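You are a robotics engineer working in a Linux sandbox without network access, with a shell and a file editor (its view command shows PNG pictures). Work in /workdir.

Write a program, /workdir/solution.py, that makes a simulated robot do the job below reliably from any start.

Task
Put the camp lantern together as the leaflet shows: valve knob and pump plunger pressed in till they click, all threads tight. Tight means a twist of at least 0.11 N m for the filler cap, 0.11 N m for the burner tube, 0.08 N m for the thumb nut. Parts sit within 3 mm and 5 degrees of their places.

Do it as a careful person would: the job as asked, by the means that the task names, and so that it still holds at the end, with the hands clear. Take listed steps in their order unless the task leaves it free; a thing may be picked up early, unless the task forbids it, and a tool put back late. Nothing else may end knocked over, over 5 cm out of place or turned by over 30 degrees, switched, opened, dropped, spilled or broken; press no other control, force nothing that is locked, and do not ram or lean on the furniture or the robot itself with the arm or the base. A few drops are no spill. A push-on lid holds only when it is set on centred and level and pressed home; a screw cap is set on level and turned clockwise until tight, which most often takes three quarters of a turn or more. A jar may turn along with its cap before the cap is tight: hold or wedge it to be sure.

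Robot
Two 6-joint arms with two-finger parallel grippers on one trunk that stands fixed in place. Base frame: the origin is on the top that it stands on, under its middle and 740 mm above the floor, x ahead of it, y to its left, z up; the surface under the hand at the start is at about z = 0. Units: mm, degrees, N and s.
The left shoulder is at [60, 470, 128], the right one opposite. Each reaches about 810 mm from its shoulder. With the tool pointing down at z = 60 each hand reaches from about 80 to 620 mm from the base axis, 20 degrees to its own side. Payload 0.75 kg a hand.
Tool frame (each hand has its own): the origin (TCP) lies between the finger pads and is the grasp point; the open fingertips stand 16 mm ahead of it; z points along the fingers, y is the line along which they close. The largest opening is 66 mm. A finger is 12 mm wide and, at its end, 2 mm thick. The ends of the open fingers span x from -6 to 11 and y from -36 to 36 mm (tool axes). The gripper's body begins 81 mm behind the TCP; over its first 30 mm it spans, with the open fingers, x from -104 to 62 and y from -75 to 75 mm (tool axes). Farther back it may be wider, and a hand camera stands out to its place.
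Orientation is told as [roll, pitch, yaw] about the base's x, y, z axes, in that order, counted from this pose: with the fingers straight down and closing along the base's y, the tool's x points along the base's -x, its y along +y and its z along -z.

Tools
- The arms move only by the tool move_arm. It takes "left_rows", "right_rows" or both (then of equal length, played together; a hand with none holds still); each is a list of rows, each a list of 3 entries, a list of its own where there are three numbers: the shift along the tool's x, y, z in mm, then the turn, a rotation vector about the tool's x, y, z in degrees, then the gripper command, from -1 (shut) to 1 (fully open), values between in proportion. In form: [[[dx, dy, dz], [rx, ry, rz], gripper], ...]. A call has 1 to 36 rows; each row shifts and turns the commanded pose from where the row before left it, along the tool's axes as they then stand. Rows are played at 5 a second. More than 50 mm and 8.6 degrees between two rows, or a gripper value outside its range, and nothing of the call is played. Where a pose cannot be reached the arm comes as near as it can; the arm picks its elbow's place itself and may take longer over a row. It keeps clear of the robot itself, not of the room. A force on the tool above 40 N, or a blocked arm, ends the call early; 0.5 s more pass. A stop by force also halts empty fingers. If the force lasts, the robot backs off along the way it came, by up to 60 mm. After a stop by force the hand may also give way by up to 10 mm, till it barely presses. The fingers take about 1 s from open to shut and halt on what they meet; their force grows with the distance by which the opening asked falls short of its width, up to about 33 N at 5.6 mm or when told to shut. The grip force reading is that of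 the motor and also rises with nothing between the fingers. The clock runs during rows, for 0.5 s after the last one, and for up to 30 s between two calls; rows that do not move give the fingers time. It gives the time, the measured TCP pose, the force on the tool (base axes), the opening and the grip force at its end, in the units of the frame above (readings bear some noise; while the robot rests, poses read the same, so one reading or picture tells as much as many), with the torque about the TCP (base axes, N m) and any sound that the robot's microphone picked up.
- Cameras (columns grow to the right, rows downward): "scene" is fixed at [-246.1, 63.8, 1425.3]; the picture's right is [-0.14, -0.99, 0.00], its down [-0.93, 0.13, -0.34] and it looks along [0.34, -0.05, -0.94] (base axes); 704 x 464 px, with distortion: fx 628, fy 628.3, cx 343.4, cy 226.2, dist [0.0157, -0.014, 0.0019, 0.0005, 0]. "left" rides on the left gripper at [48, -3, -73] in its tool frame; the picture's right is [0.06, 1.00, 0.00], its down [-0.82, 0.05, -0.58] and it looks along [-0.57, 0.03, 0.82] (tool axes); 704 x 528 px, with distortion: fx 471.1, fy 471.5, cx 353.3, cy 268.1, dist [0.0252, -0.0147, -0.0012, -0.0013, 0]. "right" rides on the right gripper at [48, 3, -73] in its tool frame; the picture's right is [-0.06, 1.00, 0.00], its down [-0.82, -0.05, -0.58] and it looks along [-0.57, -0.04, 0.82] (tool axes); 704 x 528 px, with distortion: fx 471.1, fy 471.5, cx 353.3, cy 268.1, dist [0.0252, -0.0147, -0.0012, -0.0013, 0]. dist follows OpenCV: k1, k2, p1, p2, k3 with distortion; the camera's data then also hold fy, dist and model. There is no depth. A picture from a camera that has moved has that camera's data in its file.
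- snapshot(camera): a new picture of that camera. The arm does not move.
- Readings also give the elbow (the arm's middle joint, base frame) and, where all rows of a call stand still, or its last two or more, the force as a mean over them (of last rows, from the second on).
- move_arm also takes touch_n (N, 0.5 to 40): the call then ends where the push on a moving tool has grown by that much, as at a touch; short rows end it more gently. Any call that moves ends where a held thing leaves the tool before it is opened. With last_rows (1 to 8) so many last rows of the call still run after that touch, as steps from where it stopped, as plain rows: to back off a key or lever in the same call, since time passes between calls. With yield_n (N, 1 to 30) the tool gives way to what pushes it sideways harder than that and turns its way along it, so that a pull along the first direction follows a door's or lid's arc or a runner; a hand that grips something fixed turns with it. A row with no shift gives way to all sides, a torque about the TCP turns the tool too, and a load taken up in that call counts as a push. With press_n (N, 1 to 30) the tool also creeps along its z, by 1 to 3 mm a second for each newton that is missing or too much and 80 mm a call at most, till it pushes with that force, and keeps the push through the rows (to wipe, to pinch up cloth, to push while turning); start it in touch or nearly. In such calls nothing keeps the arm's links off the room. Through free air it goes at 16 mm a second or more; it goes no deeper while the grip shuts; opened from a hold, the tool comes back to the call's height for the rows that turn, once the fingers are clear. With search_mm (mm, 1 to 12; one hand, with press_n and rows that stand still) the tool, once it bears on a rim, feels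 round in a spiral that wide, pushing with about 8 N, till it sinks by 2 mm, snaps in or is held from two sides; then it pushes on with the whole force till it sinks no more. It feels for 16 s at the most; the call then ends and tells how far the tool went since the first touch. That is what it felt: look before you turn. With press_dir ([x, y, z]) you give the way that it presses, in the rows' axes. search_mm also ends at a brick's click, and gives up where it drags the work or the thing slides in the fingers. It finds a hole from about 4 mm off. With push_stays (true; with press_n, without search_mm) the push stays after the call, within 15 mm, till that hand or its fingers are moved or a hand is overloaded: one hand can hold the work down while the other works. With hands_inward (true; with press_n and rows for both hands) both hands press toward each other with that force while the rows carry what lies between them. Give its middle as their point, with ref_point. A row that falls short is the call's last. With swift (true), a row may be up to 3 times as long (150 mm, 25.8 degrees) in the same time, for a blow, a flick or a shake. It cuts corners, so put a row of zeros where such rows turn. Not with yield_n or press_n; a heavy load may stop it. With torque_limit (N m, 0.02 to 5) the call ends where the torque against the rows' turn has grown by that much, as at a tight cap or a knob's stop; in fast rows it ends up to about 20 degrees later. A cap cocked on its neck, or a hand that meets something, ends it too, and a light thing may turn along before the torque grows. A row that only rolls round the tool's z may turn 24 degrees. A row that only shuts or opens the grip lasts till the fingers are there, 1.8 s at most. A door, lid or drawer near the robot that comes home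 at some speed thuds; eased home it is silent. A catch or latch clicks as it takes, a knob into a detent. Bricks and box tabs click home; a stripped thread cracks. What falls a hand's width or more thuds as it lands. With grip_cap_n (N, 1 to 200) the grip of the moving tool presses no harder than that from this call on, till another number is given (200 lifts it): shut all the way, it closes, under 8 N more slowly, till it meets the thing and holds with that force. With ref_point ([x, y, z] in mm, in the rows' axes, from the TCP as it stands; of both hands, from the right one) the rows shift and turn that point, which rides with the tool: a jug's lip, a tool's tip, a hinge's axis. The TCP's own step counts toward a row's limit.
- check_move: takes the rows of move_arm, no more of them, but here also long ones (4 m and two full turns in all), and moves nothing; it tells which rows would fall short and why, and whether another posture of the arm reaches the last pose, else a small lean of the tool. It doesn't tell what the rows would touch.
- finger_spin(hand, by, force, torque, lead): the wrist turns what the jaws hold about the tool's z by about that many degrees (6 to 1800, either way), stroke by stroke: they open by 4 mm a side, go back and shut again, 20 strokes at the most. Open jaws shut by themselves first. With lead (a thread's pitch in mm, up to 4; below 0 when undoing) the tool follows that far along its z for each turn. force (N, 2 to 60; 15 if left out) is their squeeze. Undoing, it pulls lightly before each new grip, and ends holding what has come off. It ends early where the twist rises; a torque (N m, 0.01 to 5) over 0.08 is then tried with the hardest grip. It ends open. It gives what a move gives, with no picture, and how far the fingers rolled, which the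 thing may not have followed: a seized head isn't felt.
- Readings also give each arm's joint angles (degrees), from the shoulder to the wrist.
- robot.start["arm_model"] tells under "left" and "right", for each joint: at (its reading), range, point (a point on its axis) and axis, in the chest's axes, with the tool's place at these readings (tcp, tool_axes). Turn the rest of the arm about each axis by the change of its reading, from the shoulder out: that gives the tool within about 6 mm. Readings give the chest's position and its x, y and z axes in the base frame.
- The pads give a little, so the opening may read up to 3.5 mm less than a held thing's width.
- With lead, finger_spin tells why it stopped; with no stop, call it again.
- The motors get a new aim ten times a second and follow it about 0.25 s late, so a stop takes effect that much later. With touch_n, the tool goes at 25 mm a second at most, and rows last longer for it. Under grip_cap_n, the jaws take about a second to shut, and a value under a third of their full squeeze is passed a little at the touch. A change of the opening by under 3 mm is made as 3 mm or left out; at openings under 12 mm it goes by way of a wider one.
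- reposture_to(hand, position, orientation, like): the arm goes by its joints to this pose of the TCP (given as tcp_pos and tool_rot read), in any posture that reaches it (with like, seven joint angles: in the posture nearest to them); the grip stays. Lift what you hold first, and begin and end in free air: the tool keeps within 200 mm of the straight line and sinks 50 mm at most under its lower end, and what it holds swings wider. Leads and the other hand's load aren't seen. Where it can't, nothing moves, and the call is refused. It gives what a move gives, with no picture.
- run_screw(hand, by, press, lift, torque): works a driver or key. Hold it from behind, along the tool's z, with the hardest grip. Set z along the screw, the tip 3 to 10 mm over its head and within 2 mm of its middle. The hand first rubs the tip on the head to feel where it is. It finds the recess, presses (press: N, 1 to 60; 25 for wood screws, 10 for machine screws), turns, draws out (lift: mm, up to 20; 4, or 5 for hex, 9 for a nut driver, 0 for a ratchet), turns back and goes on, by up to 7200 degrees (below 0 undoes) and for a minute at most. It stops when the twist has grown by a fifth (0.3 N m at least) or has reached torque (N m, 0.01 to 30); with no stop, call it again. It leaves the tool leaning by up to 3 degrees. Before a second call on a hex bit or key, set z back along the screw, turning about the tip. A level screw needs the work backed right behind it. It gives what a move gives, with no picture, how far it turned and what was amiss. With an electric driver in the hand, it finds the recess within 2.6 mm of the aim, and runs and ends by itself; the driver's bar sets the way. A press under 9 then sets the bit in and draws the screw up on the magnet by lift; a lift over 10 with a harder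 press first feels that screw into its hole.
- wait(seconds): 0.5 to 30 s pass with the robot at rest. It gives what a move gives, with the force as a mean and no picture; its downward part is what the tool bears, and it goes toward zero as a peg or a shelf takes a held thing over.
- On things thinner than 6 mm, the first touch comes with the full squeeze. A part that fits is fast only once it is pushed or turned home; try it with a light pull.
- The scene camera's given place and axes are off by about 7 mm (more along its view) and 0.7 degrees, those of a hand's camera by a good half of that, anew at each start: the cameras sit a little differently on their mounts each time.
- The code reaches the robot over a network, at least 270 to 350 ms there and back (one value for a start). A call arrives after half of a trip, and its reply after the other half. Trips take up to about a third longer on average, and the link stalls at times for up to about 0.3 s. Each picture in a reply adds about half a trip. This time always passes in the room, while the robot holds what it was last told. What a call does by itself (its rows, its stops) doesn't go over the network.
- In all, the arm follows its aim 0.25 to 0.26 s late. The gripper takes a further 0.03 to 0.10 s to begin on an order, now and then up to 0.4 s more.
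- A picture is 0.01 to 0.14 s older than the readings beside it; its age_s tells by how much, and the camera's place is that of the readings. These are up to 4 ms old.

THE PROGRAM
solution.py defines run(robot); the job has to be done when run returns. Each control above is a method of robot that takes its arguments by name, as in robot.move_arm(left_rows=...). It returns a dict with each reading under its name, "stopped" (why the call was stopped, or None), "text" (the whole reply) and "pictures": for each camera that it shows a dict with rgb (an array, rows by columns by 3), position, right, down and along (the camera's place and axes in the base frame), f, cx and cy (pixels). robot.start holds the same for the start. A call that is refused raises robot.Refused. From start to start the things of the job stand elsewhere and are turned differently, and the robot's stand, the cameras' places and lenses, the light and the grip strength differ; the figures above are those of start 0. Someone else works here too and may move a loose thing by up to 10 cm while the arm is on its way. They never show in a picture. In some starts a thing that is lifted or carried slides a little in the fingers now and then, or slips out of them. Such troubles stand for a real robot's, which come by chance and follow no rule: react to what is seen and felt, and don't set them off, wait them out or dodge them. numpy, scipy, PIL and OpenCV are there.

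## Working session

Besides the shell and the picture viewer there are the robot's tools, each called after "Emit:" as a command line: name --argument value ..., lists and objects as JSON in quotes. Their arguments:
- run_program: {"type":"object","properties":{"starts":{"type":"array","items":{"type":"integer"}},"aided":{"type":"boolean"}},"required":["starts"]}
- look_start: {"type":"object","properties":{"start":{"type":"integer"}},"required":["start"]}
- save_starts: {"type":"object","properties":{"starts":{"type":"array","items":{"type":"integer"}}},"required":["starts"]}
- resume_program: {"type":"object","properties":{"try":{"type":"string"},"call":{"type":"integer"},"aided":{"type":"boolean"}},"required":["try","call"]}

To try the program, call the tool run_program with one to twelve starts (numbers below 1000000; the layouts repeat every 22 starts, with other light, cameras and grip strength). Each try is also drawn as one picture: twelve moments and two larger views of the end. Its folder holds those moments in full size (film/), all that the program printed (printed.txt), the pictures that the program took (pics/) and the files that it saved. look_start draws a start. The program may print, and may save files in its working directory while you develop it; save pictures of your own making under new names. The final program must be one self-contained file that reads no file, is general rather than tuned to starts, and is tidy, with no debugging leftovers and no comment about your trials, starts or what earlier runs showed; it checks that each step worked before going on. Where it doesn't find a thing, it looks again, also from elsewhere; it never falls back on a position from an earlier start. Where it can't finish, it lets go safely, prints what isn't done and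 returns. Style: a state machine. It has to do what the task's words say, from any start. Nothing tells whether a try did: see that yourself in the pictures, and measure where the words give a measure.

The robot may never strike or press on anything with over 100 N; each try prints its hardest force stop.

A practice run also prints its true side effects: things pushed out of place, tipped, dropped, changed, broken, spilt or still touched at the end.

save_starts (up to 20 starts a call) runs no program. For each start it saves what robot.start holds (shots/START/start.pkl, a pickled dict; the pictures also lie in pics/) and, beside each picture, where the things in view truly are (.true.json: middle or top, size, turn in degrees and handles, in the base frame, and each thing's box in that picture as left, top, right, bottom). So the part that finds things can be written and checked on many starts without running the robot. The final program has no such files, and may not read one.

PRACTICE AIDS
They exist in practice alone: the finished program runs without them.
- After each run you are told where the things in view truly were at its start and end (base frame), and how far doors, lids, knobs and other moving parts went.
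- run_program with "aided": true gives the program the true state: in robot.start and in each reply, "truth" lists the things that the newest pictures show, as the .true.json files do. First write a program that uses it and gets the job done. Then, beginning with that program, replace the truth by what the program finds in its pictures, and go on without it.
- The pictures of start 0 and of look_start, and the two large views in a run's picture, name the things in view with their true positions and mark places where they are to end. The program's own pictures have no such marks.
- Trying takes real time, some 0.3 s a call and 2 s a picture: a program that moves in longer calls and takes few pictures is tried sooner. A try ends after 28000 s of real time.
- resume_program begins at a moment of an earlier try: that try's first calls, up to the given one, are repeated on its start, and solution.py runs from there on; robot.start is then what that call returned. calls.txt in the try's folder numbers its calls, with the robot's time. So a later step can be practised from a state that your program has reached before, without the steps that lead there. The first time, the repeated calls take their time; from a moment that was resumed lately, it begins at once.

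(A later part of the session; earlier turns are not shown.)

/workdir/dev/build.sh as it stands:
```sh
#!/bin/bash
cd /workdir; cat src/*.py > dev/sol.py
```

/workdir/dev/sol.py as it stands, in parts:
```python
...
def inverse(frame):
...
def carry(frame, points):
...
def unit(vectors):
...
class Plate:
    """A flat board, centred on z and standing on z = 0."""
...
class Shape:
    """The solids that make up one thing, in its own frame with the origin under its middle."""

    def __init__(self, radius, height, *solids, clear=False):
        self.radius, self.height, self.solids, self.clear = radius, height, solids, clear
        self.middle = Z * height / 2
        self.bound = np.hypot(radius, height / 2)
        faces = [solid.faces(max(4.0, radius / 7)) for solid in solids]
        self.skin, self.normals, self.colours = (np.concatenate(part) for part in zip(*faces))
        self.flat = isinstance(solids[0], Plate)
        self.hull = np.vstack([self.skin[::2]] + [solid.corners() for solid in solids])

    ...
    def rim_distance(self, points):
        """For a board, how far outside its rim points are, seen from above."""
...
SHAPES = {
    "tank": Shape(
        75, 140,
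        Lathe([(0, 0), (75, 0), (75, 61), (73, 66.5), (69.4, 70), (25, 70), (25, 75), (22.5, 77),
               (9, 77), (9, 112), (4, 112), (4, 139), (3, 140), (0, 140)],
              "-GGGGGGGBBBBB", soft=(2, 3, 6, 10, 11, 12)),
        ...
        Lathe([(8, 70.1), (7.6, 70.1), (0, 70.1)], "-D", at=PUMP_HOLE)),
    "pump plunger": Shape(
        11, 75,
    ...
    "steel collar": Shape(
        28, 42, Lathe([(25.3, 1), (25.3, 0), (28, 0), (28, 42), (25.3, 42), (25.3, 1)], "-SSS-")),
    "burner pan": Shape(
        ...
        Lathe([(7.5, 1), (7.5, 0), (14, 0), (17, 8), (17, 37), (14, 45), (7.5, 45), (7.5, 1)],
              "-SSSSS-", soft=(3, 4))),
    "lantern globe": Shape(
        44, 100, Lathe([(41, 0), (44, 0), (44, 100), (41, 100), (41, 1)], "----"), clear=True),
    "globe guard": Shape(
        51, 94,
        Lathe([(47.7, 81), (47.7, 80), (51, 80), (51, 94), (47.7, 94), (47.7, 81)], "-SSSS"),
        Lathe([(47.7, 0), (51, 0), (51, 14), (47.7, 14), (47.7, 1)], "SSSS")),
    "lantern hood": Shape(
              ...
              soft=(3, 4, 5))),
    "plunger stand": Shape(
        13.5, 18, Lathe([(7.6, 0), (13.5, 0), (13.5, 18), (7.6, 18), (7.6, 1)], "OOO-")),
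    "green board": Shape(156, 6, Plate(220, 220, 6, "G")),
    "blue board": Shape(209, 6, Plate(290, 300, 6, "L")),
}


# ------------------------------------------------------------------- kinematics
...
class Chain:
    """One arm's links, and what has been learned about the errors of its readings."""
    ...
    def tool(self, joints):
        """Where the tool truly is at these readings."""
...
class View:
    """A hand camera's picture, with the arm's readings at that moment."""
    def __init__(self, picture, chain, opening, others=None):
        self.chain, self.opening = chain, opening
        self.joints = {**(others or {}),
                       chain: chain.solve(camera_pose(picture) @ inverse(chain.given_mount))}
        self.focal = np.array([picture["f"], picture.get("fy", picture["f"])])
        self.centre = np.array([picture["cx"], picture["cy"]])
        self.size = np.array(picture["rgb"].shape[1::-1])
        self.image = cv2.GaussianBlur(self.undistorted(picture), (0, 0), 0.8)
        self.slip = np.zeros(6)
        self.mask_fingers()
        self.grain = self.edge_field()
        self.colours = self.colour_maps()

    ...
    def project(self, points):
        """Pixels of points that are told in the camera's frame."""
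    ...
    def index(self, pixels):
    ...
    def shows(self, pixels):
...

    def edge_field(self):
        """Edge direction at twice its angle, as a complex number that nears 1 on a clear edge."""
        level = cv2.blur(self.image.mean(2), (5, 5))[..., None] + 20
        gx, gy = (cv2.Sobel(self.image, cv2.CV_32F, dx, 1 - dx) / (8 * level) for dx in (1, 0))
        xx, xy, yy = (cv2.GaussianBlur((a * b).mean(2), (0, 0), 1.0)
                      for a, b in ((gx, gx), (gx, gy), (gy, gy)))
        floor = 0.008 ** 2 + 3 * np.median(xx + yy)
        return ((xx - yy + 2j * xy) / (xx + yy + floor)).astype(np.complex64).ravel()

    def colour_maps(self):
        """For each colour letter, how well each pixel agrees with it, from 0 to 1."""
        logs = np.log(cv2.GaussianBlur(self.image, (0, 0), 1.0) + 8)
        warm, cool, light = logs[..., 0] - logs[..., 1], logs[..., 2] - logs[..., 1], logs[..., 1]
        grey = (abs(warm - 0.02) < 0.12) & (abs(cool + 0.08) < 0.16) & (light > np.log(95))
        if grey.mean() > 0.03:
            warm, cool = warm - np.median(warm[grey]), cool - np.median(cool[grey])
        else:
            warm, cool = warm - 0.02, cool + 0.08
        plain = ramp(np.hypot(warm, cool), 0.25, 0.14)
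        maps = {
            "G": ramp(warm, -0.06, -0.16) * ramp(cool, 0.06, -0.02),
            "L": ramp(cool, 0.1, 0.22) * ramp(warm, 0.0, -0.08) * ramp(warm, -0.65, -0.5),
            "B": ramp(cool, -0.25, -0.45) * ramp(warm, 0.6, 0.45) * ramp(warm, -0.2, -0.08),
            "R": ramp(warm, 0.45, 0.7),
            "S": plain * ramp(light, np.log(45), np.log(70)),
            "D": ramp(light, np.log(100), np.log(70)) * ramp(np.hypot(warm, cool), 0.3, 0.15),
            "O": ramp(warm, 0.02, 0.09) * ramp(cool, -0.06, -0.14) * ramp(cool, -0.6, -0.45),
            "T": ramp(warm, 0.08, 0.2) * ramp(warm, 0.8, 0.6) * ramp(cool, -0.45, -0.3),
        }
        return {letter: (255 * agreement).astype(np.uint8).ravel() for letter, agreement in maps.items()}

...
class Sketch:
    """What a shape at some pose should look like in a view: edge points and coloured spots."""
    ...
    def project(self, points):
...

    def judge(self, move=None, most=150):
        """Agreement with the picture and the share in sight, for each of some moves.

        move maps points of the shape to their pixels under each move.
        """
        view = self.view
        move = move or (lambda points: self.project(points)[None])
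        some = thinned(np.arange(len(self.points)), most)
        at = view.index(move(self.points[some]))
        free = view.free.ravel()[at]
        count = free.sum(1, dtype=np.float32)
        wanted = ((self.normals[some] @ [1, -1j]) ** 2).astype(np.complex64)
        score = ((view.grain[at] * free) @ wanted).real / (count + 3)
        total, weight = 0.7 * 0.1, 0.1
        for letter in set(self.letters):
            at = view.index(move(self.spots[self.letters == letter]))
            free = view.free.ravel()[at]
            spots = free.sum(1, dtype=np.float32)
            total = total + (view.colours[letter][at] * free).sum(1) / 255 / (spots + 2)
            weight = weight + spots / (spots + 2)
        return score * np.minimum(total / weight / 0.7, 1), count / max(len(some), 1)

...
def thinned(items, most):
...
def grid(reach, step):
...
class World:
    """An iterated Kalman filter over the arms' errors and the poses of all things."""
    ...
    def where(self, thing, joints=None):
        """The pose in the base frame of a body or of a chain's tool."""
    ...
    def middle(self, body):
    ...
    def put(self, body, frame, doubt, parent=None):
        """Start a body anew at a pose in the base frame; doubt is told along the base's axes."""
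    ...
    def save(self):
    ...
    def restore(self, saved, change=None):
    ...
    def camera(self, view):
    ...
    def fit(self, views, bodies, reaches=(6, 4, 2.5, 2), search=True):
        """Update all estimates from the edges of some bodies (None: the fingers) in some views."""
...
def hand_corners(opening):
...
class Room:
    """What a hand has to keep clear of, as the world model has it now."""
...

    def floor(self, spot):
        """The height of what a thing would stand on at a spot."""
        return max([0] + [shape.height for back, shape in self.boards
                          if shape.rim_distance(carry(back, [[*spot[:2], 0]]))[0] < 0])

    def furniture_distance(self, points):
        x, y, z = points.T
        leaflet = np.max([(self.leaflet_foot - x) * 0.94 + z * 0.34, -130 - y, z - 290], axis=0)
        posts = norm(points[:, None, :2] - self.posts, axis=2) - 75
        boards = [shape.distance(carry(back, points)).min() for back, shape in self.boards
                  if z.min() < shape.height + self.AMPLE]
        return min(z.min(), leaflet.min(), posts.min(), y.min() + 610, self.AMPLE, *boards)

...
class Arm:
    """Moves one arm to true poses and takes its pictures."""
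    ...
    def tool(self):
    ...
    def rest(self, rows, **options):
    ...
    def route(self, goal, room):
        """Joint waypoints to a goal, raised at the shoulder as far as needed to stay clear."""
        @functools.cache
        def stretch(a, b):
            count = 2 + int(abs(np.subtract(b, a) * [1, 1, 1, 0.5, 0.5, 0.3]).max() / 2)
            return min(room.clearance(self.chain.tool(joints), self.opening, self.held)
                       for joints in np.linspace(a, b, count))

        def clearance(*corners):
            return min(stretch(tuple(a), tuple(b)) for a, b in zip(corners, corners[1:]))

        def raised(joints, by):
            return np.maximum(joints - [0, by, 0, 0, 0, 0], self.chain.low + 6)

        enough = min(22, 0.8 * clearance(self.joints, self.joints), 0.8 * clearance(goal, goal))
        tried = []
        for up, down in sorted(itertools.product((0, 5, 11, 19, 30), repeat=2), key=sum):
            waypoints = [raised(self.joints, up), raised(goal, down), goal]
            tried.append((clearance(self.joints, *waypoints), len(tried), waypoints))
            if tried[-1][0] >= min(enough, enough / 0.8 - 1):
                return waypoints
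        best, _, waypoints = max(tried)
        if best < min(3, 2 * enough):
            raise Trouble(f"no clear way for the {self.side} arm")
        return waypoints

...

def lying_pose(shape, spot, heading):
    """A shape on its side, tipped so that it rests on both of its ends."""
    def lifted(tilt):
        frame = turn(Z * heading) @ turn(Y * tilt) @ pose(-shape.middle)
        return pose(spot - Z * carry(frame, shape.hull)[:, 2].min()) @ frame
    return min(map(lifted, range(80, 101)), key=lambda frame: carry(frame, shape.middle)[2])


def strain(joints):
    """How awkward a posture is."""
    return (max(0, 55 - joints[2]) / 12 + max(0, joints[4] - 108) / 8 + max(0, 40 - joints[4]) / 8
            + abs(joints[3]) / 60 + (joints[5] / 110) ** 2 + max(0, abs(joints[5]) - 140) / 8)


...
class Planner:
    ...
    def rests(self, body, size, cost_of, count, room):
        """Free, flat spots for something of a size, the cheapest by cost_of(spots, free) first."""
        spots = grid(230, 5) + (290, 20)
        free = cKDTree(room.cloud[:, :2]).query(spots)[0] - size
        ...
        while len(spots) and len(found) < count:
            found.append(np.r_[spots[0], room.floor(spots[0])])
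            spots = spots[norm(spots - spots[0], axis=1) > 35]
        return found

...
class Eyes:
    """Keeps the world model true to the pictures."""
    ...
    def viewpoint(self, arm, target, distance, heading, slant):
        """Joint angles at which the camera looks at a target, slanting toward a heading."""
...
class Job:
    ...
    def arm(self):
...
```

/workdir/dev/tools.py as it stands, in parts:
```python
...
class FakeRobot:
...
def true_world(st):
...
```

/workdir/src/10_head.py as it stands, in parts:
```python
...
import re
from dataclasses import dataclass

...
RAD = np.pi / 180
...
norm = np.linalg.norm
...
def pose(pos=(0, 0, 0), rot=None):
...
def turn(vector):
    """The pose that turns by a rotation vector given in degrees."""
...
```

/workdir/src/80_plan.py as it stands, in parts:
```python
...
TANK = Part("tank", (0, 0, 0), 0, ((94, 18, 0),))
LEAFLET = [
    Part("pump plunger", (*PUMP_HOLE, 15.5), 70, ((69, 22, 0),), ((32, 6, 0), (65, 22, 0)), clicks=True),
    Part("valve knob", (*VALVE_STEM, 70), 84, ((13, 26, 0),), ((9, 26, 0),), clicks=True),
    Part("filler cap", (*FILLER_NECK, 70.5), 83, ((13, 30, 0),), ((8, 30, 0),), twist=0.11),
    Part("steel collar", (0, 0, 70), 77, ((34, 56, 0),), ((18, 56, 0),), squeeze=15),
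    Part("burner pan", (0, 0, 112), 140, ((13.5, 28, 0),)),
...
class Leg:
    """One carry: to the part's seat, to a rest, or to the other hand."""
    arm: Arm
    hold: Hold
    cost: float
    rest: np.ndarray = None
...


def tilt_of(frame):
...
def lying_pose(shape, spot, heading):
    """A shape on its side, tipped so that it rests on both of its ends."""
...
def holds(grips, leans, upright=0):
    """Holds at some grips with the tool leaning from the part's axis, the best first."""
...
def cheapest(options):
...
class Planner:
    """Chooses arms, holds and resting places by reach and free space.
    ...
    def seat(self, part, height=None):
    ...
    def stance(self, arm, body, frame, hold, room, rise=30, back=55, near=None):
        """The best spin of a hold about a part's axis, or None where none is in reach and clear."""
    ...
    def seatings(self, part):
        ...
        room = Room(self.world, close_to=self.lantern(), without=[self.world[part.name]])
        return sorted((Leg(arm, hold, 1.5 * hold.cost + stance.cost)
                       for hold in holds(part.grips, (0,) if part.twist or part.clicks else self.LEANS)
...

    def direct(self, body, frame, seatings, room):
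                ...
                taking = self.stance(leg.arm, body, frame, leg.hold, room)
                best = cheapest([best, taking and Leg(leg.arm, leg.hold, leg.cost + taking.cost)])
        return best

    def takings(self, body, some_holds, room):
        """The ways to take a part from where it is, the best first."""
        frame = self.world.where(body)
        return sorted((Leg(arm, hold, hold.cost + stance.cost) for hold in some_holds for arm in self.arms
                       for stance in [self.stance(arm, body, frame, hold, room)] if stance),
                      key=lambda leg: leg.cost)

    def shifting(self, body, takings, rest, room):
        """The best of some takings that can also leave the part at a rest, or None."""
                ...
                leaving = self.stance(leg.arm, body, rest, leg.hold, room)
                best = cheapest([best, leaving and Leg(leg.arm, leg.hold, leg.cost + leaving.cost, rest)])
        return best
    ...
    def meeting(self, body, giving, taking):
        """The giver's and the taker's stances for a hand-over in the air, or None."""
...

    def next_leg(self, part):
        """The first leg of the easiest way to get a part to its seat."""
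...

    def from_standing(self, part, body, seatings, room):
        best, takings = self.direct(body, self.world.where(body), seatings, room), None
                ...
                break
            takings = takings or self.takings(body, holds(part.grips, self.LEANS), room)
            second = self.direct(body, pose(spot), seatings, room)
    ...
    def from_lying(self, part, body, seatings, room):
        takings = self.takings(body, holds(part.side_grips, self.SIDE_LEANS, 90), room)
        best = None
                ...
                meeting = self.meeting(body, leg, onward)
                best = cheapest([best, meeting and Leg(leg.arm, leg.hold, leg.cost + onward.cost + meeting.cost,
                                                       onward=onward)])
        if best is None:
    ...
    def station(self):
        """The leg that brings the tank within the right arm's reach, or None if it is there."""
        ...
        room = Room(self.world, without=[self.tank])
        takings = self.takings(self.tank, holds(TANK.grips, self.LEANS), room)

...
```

View /workdir/dev/a.png

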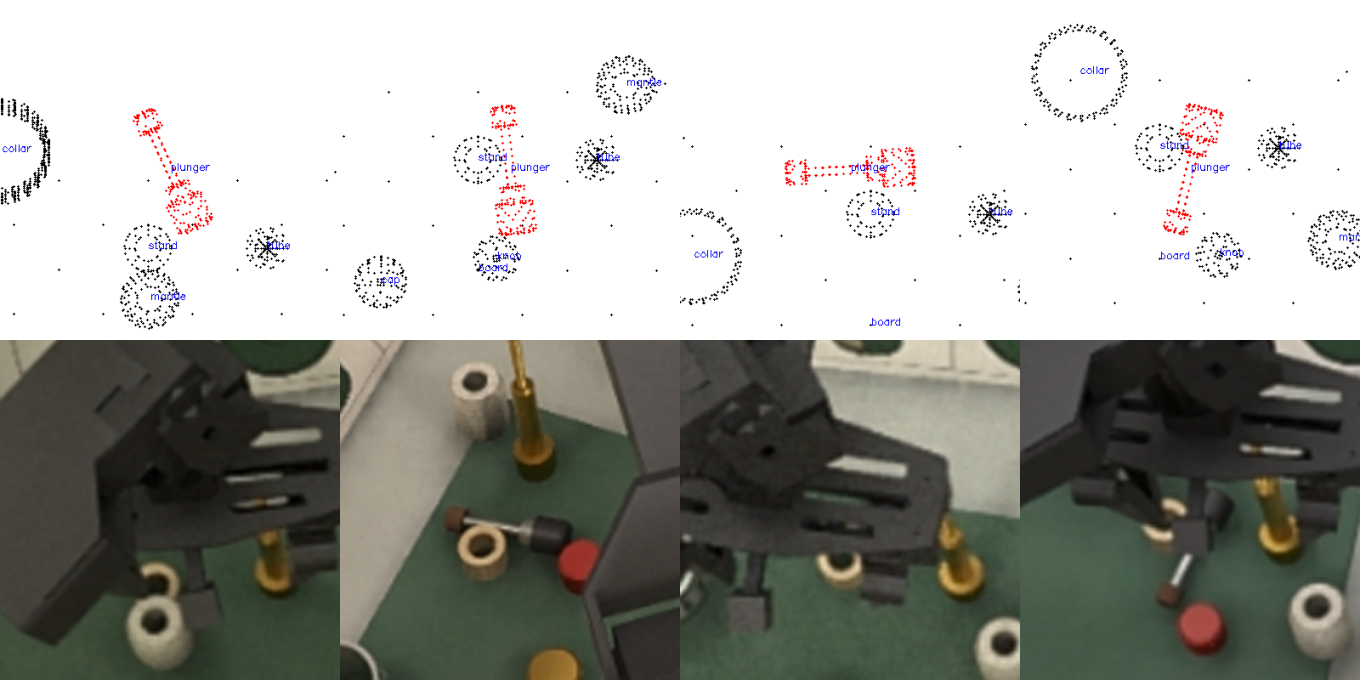

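```bash
cd /workdir; python - <<'EOF'
s=open('src/80_plan.py').read()
s=s.replace('''    """One carry: to the part's seat, to a rest, or to the other hand."""
    arm: Arm
''','''    """One carry: to the part's seat, to a rest, or to the other hand."""
    part: Part
    arm: Arm
''')
s=s.replace("((32, 6, 0), (65, 22, 0)), clicks","((32, 6, 0), (21, 6, 0), (6, 14, 0), (63, 22, 0)), clicks")
s=s.replace("return sorted((Leg(arm, hold, 1.5 * hold.cost + stance.cost)","return sorted((Leg(part, arm, hold, 1.5 * hold.cost + stance.cost)")
s=s.replace("taking and Leg(leg.arm, leg.hold, leg.cost + taking.cost)","taking and replace(leg, cost=leg.cost + taking.cost)")
s=s.replace("leaving and Leg(leg.arm, leg.hold, leg.cost + leaving.cost, rest)","leaving and replace(leg, cost=leg.cost + leaving.cost, rest=rest)")
s=s.replace('''    def takings(self, body, some_holds, room):
        """The ways to take a part from where it is, the best first."""
        frame = self.world.where(body)
        return sorted((Leg(arm, hold, hold.cost + stance.cost) for hold in some_holds for arm in self.arms
''','''    def takings(self, part, room):
        """The ways to take a part from where it is, the best first."""
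        body = self.world[part.name]
        frame = self.world.where(body)
        some_holds = (holds(part.side_grips, self.SIDE_LEANS, 90) if tilt_of(frame) > 50 else
                      holds(part.grips, self.LEANS))
        return sorted((Leg(part, arm, hold, hold.cost + stance.cost) for hold in some_holds for arm in self.arms
''')
a=s.index('    def next_leg(self'); b=s.index('    def from_standing(self')
s=s[:a]+'''    def next_leg(self, part, without=()):
        """The first leg of the easiest way to get a part to its seat, or None."""
        body, seatings = self.world[part.name], self.seatings(part)
        room = Room(self.world, without=[body, *without])
        way = self.from_lying if tilt_of(self.world.where(body)) > 50 else self.from_standing
        return way(part, body, seatings, room)

    def clearing(self, part, others):
        """A leg that sets aside one of some loose parts that block a part, or None."""
        world, spot = self.world, self.world.middle(self.world[part.name])
        near = sorted((other for other in others if world[other.name].known),
                      key=lambda other: norm(world.middle(world[other.name])[:2] - spot[:2])
                      - world[other.name].shape.bound)[:3]
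        for blockers in [[other] for other in near] + [near[:2], near]:
            if blockers and self.next_leg(part, [world[other.name] for other in blockers]):
                for other in blockers:
                    leg = self.setting_aside(other, self.takings(other, Room(world, without=[world[other.name]])))
                    if leg:
                        return leg
        return None

    def setting_aside(self, part, takings):
        """The best of some takings that leaves a part, as it stands or lies, on a roomy spot."""
        body = self.world[part.name]
        frame, room = self.world.where(body), Room(self.world, without=[body])

        def cost_of(spots, free):
            away = norm(spots - frame[:2, 3], axis=1)
            return (np.maximum(norm(spots - takings[0].arm.chain.shoulder[:2], axis=1), 470)
                    - np.minimum(free, 80) + 0.15 * away - 0.6 * np.minimum(away, 100))

        lying = 50 < tilt_of(frame) < 130
        for spot in self.rests(body, body.shape.bound if lying else body.shape.radius, cost_of, 6, room) if takings else ():
            if lying:
                rests = [lying_pose(body.shape, spot, heading) for heading in (90, 0, 180, 270)]
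            else:
                rests = [pose(spot) if tilt_of(frame) < 90 else pose(spot + Z * body.shape.height) @ turn(X * 180)]
            leg = cheapest(self.shifting(body, takings, rest, room) for rest in rests)
            if leg:
                return leg
        return None

'''+s[b:]
s=s.replace("takings = takings or self.takings(body, holds(part.grips, self.LEANS), room)","takings = takings or self.takings(part, room)")
s=s.replace("takings = self.takings(body, holds(part.side_grips, self.SIDE_LEANS, 90), room)","takings = self.takings(part, room)")
s=s.replace('''meeting and Leg(leg.arm, leg.hold, leg.cost + onward.cost + meeting.cost,
                                                       onward=onward)])''','''meeting and replace(leg, cost=leg.cost + onward.cost + meeting.cost,
                                                           onward=onward)])''')
s=s.replace("takings = self.takings(self.tank, holds(TANK.grips, self.LEANS), room)","takings = self.takings(TANK, room)")
open('src/80_plan.py','w').write(s)
s=open('src/10_head.py').read().replace("import dataclass","import dataclass, replace"); open('src/10_head.py','w').write(s)
EOF
dev/build.sh; cat > dev/t5.py <<'EOF'
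from tools import *
LAST=int(sys.argv[1])
for st in map(int,sys.argv[2:]):
    w,arms,T=true_world(st); P=Planner(w,arms,1); F=Planner(w,arms,0); t0=time.time(); out=[]
    tank=w['tank']; sh=arms[0].chain.shoulder[:2]; r=norm(w.middle(tank)[:2]-sh); leg=P.station()
    if leg: out.append('tank %d->%d %s'%(r,norm(leg.rest[:2,3]-sh),leg.arm.side[0]+'%.0f'%leg.cost)); w.put(tank,leg.rest,[1]*6)
    for i,part in enumerate(LEAFLET[:LAST]):
        b=w[part.name]; o=part.name.split()[1][:4]+':'
        if not b.known: out.append(o+'?'); continue
        for k in range(6):
            leg=P.next_leg(part) or P.clearing(part,LEAFLET[i+1:])
            if not leg: o+='~'; leg=F.next_leg(part) or F.clearing(part,LEAFLET[i+1:])
            if not leg: o+='FAIL'; break
            lean=round(np.arctan2(-leg.hold.frame[0,2],-leg.hold.frame[2,2])/RAD)
            if leg.part is not part: o+='[%s]'%leg.part.name.split()[1]
            o+='%s%s(%.0f)'%(leg.arm.side[0],'%+d'%lean if lean else '',leg.cost)
            if leg.onward: o+='=>'+leg.onward.arm.side[0]+'@%d'%(leg.hold.frame@[0,0,7,1])[2]
            if leg.rest is None: break
            o+='>'; w.put(w[leg.part.name],leg.rest,[1]*6)
        w.put(b,P.seat(part),[1]*6,tank); out.append(o)
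    print(st,'%.0fs'%(time.time()-t0),' '.join(out),flush=True)
EOF
cd dev; (python t5.py 1 0 1 2 3 4 5 6 7 8 9 10 > /tmp/a.txt & python t5.py 1 11 12 13 14 15 16 17 18 19 20 21 > /tmp/b.txt; wait); cat /tmp/a.txt /tmp/b.txt
```

```text
0 1s plun:l-90(8)=>r@21
1 1s plun:l+90(9)=>r@21
2 3s plun:r+90(16)>l+90(8)=>r@32
3 1s tank 485->440 r0 plun:l-90(9)=>r@32
4 1s tank 555->471 r2 plun:l+90(8)=>r@32
5 1s plun:l-90(5)=>r@32
6 0s plun:l-90(10)=>r@21
7 3s plun:r-90(10)>l+90(6)=>r@32
8 6s tank 474->440 r0 plun:[tube]l(0)>l-90(13)>l+90(6)=>r@32
9 1s tank 518->440 r0 plun:l-90(6)=>r@32
10 1s plun:l+90(7)=>r@32
11 1s tank 503->440 r0 plun:l+75(9)=>r@33
12 4s tank 487->440 r0 plun:l-75(15)=>r@33
13 1s tank 495->440 r0 plun:l-120(16)=>r@30
14 1s tank 471->440 r0 plun:l+90(8)=>r@6
15 1s plun:l-90(8)=>r@32
16 1s tank 483->440 r0 plun:l-90(6)=>r@32
17 1s plun:l-90(8)=>r@32
18 1s tank 499->440 r0 plun:l-90(5)=>r@32
19 1s tank 503->441 r0 plun:l-90(8)=>r@21
20 1s plun:l-90(7)=>r@32
21 4s tank 586->457 l2 plun:[knob]l(4)>l-90(9)=>r@5
```

```bash
cd /workdir; python - <<'EOF'
s=open('src/40_view.py').read()
s=s.replace("        self.grain = self.edge_field()\n","        self.grains = {}\n")
a=s.index('    def edge_field(self'); b=s.index('    def colour_maps(self')
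s=s[:a]+'''    def grain(self, blur):
        """Edge direction at twice its angle, as a complex number that nears 1 on a clear edge."""
        if blur not in self.grains:
            level = cv2.blur(self.image.mean(2), (5, 5))[..., None] + 20
            gx, gy = (cv2.Sobel(self.image, cv2.CV_32F, dx, 1 - dx) / (8 * level) for dx in (1, 0))
            xx, xy, yy = (cv2.GaussianBlur((a * b).mean(2), (0, 0), blur)
                          for a, b in ((gx, gx), (gx, gy), (gy, gy)))
            floor = 0.008 ** 2 + 3 * np.median(xx + yy)
            self.grains[blur] = ((xx - yy + 2j * xy) / (xx + yy + floor)).astype(np.complex64).ravel()
        return self.grains[blur]

'''+s[b:]
s=s.replace("def judge(self, move=None, most=150):","def judge(self, move=None, most=150, blur=1.0):").replace("view.grain[at]","view.grain(blur)[at]")
open('src/40_view.py','w').write(s)

s=open('src/60_room.py').read()
a=s.index('    def floor(self'); b=s.index('    def furniture_distance(self')
s=s[:a]+'''    def floor(self, spots):
        """The height of what a thing would stand on at each of some spots."""
        return np.max([np.zeros(len(spots))] + [
            shape.height * (shape.rim_distance(carry(back, np.c_[spots, np.zeros(len(spots))])) < 0)
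            for back, shape in self.boards], axis=0)

'''+s[b:]
open('src/60_room.py','w').write(s)
s=open('src/80_plan.py').read()
s=s.replace("room.floor(spots[0])","room.floor(spots[:1])")
a=s.index('def lying_pose('); b=s.index('def strain(')
s=s[:a]+'''@functools.cache
def on_its_side(shape):
    """A shape lying at the origin, tipped so that it rests on both of its ends."""
    def lifted(tilt):
        frame = turn(Y * tilt) @ pose(-shape.middle)
        return pose(-Z * carry(frame, shape.hull)[:, 2].min()) @ frame
    return min(map(lifted, range(80, 101)), key=lambda frame: carry(frame, shape.middle)[2])


def lying_pose(shape, spot, heading):
    return pose(spot) @ turn(Z * heading) @ on_its_side(shape)


def upturned_pose(shape, spot):
    return pose(spot + Z * shape.height) @ turn(X * 180)


'''+s[b:]
s=s.replace("pose(spot + Z * body.shape.height) @ turn(X * 180)]","upturned_pose(body.shape, spot)]")
open('src/80_plan.py','w').write(s)
EOF
cat > src/84_find.py <<'EOF'
# ---------------------------------------------------------------------- searching

class Finder:
    """Searches the table for a thing by its outline and colours in several views."""

    TABLE = np.array([(x, y) for x in range(150, 571, 60) for y in range(-540, 421, 60)])
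    FOUND = 0.42            # the least score of a thing that is taken as found
    ORIGIN = np.zeros(3)

    def __init__(self, world):
        self.world = world

    def postures(self, body):
        """The ways a thing may rest at the origin, in groups, the likeliest first."""
        shape = body.shape
        if shape.flat:
            return [[turn(Z * yaw) for yaw in (0, -6, 6)], [turn(Z * yaw) for yaw in range(12, 170, 6)]]
        if body.name in ("tank", "plunger stand"):
            return [[pose()]]
        step = 10 if shape.height > 3 * shape.radius else 20
        lying = [lying_pose(shape, self.ORIGIN, heading) for heading in range(0, 360, step)]
        groups = [[pose()], lying, [upturned_pose(shape, self.ORIGIN)]]
        if shape.either_way:
            return [groups[0], lying[:len(lying) // 2]]
        return [groups[1], groups[0], groups[2]] if body.name == "pump plunger" else groups

    def tinted(self, view, shape, points):
        """Whether a view has all of a shape's telling colours about some points."""
        pixels = view.project(carry(inverse(self.world.camera(view)), points))
        (left, top), (right, bottom) = np.clip([pixels.min(0), pixels.max(0)], 0, view.size - 1).astype(int)
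        return all((view.colours[letter].reshape(view.free.shape)[top:bottom + 1, left:right + 1] > 100).sum() > 20
                   for letter in set(shape.colours) - {"-"})

    def candidates(self, body, views, postures, tiles):
        """The best guess on each tile of the table, as (merit, pose), the best first."""
        world, shape = self.world, body.shape
        room = Room(world, without=[body])
        step, blur = (6, 4.0) if shape.radius > 70 else (3, 1.8)
        shifts, found = grid(30, step), []
        side = round(np.sqrt(len(shifts)))
        taken = cKDTree(np.vstack([room.cloud[:, :2], [0, 0]]))
        box = np.array(list(itertools.product((-40, 40), (-40, 40), (0, min(shape.height, 2 * shape.radius)))))
        cameras = {view: inverse(world.camera(view)) for view in views}
        for tile in tiles:
            spots = np.c_[tile + shifts, room.floor(tile + shifts) * (not shape.flat)]
            anchor = spots[len(spots) // 2]
            shares = {view: view.shows(view.project(carry(back, anchor + postures[0][:3, 3] + thinned(shape.hull, 40))))
                      .mean() / norm(carry(back, anchor)) for view, back in cameras.items()}
            best = [view for view in sorted(views, key=shares.get, reverse=True)[:3] if shares[view] > 0]
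            if not any(shape.flat or self.tinted(view, shape, anchor + box) for view in best):
                continue
            vacant = shape.flat | (taken.query(spots[:, :2])[0] > 0.5 * min(shape.radius, shape.height / 2))
            guesses = []
            for posture in postures:
                total = seen = 0
                for view in best:
                    sketch = Sketch(view, shape, cameras[view] @ pose(anchor) @ posture)
                    moves = ((spots - anchor) @ cameras[view][:3, :3].T).astype(np.float32)[:, None]
                    score, share = sketch.judge(lambda points: view.project(
                        carry(sketch.seen_at, points).astype(np.float32) + moves), 70, blur)
                    score = score.astype(np.float32).reshape(side, side)
                    total = total + (0.5 * score + 0.5 * cv2.dilate(score, None)).ravel() * share
                    seen = seen + share
                merit = vacant * total / (seen + 0.3)
                guesses.append((merit.max(), pose(spots[merit.argmax()]) @ posture))
            found.append(max(guesses, key=lambda guess: guess[0]))
        return sorted(found, key=lambda guess: -guess[0])

    def variants(self, body, frame):
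        """Poses to start a fit from, with their doubts: a thing may be perched on a board's edge."""
        shape, spot = body.shape, frame[:2, 3]
        if shape.flat or body.name == "tank":
            return [(frame, (5, 5, 0.05, 0.02, 0.02, 4))]
        if 50 < tilt_of(frame) < 130:
            return [(frame, (3, 3, 3, 5, 5, 6))]
        for back, board in Room(self.world, without=[body]).boards:
            near = carry(back, np.c_[spot + [(0, 0), (1, 0), (0, 1)], np.zeros(3)])
            outside, *beside = board.rim_distance(near)
            if -5 < outside < shape.radius + 3:
                tilt = np.arctan2(board.height, shape.radius + max(outside, 0))
                lean = turn(np.cross(Z, unit(np.r_[np.subtract(beside, outside), 0])) * tilt / RAD)
                posture = pose(-np.r_[spot, 0]) @ frame
                posture[2, 3] = shape.height * (tilt_of(frame) > 90)
                return [(pose((*spot, height)) @ rotation @ posture, (3, 3, 1.5, 4, 4, 0)) for height, rotation in
                        ((0, pose()), (board.height, pose()), (shape.radius * np.sin(tilt), lean))]
        return [(frame, (3, 3, 0.3, 0.5, 0.5, 0))]

    def best_yaw(self, body, views):
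        """Turn the tank till its neck, stem and pump hole agree with the views."""
        world, frame = self.world, self.world.where(body)
        views = [view for view in views if world.score([view], body)[1] > 0.5]
        scores = []
        for yaw in range(0, 360, 4):
            turned = frame @ turn(Z * yaw)
            scores.append(sum(np.multiply(*Sketch(view, FITTINGS, inverse(world.camera(view)) @ turned,
                                                  spacing=3).judge(blur=1.8))[0] for view in views))
        world.put(body, frame @ turn(Z * 4 * np.argmax(scores)), (3, 3, 0.05, 0.02, 0.02, 3))

    def try_pose(self, body, views, frame, doubt):
        """Fit a thing from a starting pose; gives its score."""
        world = self.world
        world.put(body, frame, doubt)
        views = [view for view in views if world.score([view], body)[1] > 0.25]
        if body.name == "tank":
            for view in views:
                world.fit([view], [body], (10, 6, 4))
            self.best_yaw(body, views)
        if views:
            world.fit(views, [body])
        score, seen = world.score(views, body)
        return score * min(1, seen / 0.5)

    def find(self, body, views, near=None, alone=False):
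        """Search everywhere, or within 130 mm of a spot; says whether the thing was found."""
        world, best = self.world, (self.FOUND, None)
        body.local = None
        before = world.save(), [view.slip for view in views]

        def rewind(state, slips):
            world.restore(state)
            for view, slip in zip(views, slips):
                view.slip = slip

        tiles = self.TABLE if near is None else near[:2] + grid(120, 60)
        for postures in self.postures(body):
            guesses = sorted((guess for some in ([[view] for view in views] if alone else [views])
                              for guess in self.candidates(body, some, postures, tiles)[:3]), key=lambda guess: -guess[0])
            for merit, guess in guesses[:3]:
                if merit < 0.6 * max(best[0], guesses[0][0]):
                    break
                for frame, doubt in self.variants(body, guess):
                    order = sorted(views, key=lambda view: norm(carry(inverse(world.camera(view)), frame[:3, 3])[:2]))
                    score = self.try_pose(body, order[:6], frame, doubt)
                    log("   try", body.name, merit, score, world.middle(body), tilt_of(world.where(body)))
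                    if score > best[0]:
                        best = score, (world.save(), [view.slip for view in views])
                    rewind(*before)
            if best[0] > self.FOUND + 0.15:
                break
        if best[1]:
            rewind(*best[1])
        return body.known


EOF
python - <<'EOF'
s=open('/workdir/src/20_shapes.py').read()
s=s.replace("*solids, clear=False):\n        self.radius, self.height, self.solids, self.clear = radius, height, solids, clear","*solids, clear=False, either_way=False):\n        self.radius, self.height, self.solids = radius, height, solids\n        self.clear, self.either_way = clear, either_way")
s=s.replace('''(25.3, 42), (25.3, 1)], "-SSS-")),''','''(25.3, 42), (25.3, 1)], "-SSS-"),
        either_way=True),''').replace('''"-SSSSS-", soft=(3, 4))),''','''"-SSSSS-", soft=(3, 4)), either_way=True),''').replace('''"----"), clear=True),''','''"----"),
        clear=True, either_way=True),''').replace('''(47.7, 14), (47.7, 1)], "SSSS")),''','''(47.7, 14), (47.7, 1)], "SSSS"), either_way=True),''')
s=s.replace('''Plate(290, 300, 6, "L")),
}
''','''Plate(290, 300, 6, "L")),
}
FITTINGS = Shape(75, 84, *SHAPES["tank"].solids[1:])
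''')
open('/workdir/src/20_shapes.py','w').write(s)
EOF
dev/build.sh; cat > dev/t9.py <<'EOF'
from tools import *
import sol
# coverage of a candidate tour
r=FakeRobot(5); ch=[Chain(r.start,s) for s in('right','left')]; w=World(ch); arms=[Arm(r,w,c) for c in ch]; E=Eyes(w,arms)
TOUR={'right':[(300,-110,10,15),(340,-30,55,35),(330,-60,85,35),(330,-250,80,25),(360,-380,40,25),(410,-360,0,28),(250,-350,0,5),(250,-180,35,8)],
'left':[(320,-20,-40,35),(320,-40,-80,40),(340,130,-80,28),(420,150,-35,30),(430,230,0,28),(300,290,-30,10),(230,190,0,5),(240,70,-40,12)]}
P=np.array([(x,y,20) for x in range(540,139,-20) for y in range(400,-561,-20)],float); cnt=np.zeros(len(P))
for a in arms:
    v=View(r.start['pictures'][a.side],a.chain,66.); last=a.joints
    for x,y,h,sl in TOUR[a.side]:
        q=E.viewpoint(a,np.array([x,y,20.]),320,h,sl)
        if q is None: print(a.side,x,y,'none'); continue
        T=a.chain.tool(q); low=min(carry(a.chain.tool(j),hand_corners(66))[:,2].min() for j in np.linspace(last,q,9)); last=q
        H=carry(T,hand_corners(66))
        print(a.side,x,y,q.round(),T[:3,3].round(),'low %.0f maxx %.0f miny %.0f'%(low,H[:,0].max(),H[:,1].min()))
        c=carry(inverse(T@a.chain.mount),P); cnt+=v.shows(v.project(c))*(norm(c,axis=1)<430)
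for row in cnt.reshape(21,-1): print(''.join('%d'%min(k,9) if k else '.' for k in row))
EOF
cd dev; python t9.py
```

```text
right 300 -110 [ 52.  25.  52.  15. 117.  48.] [ 283. -106.  252.] low 228 maxx 454 miny -181
right 340 -30 [59. 14. 71. -0. 95.  4.] [ 280. -104.  233.] low 217 maxx 380 miny -172
right 330 -60 [ 51.   9.  77.   0.  93. -34.] [ 315. -154.  233.] low 217 maxx 393 miny -217
right 330 -250 [ 38.  -6.  94.  -7.  99. -43.] [ 314. -304.  246.] low 217 maxx 397 miny -355
right 360 -380 [ 16. -13. 101.  -4. 101. -24.] [ 313. -411.  246.] low 229 maxx 449 miny -480
right 410 -360 [21. -6. 95.  3. 98. 21.] [ 342. -353.  243.] low 226 maxx 481 miny -429
right 250 -350 [ 22.  -4.  95.  12. 116.  25.] [ 274. -343.  252.] low 225 maxx 458 miny -419
right 250 -180 none
left 320 -20 [ 67.  24.  56.  -0. 100.  27.] [244.  36. 233.] low 217 maxx 360 miny -70
left 320 -40 [ 59.  18.  67.   2.  91. -21.] [295.  70. 224.] low 207 maxx 374 miny -45
left 340 130 [ 48.   8.  77.  -4. 101. -32.] [323. 196. 243.] low 207 maxx 405 miny 53
left 420 150 [ 43.  13.  71.   1. 101.   8.] [355. 189. 241.] low 224 maxx 486 miny 81
left 430 230 [ 37.  10.  75.   4. 101.  38.] [362. 224. 243.] low 224 maxx 501 miny 148
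left 300 290 [ 36.   6.  82.   3. 117.   7.] [301. 283. 253.] low 226 maxx 473 miny 162
left 230 190 [ 44.  10.  78.  22. 113.  49.] [255. 184. 252.] low 232 maxx 439 miny 108
left 240 70 none
.11332222233322211112111222121.111333222221111...
..13332234432222112643112222311222233332221111..1
..1333433444322113566432223443123223333332111..11
...333333444433156666542244545234334433332111..11
..12333444455537877875443555455343344444333211211
..33444555555646887886644566565533344444333212211
1133444555556666899877666567655534444444333222111
1123444555556778899866676667886534444444333322222
1123344455566778998766676666886444444443333332222
1122333455566778976666676666776444444443333332222
2222333345567778876666776666755544445543333322221
2222333344546656666666776666655334555543333322111
111112222333555666666787666654323334553333332111.
11111222233323466666677766654332233344222221.....
1111112223322225566776676644433223444422221......
1111112223222223356566676445544234444322211..1111
1222112222332212224676555555444334444222111111111
1112222222333333345455444434432233333211111111111
1111122222333332334445433223222123333111111111111
1111111222333333222333132223211122232111111111111
1111111112233322112332122221111222222111111111111
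```

```bash
cd /workdir; ls; wc -l src/*.py; cat dev/build.sh; cat dev/cfg.py; cat solution.py
```

```text
dev
pics
runs
shots
solution.py
src
start0
   88 src/10_head.py
  230 src/20_shapes.py
  107 src/30_chain.py
  199 src/40_view.py
  239 src/50_world.py
   89 src/60_room.py
  207 src/70_arm.py
  336 src/80_plan.py
  144 src/84_find.py
   42 src/85_eyes.py
  296 src/90_job.py
 1977 total
#!/bin/bash
cd /workdir; cat src/*.py > dev/sol.py
truth=1
resume=('010_start5',129)
stop='burner tube'
import sys; sys.path.insert(0,'/workdir/dev')
from harness import run
```

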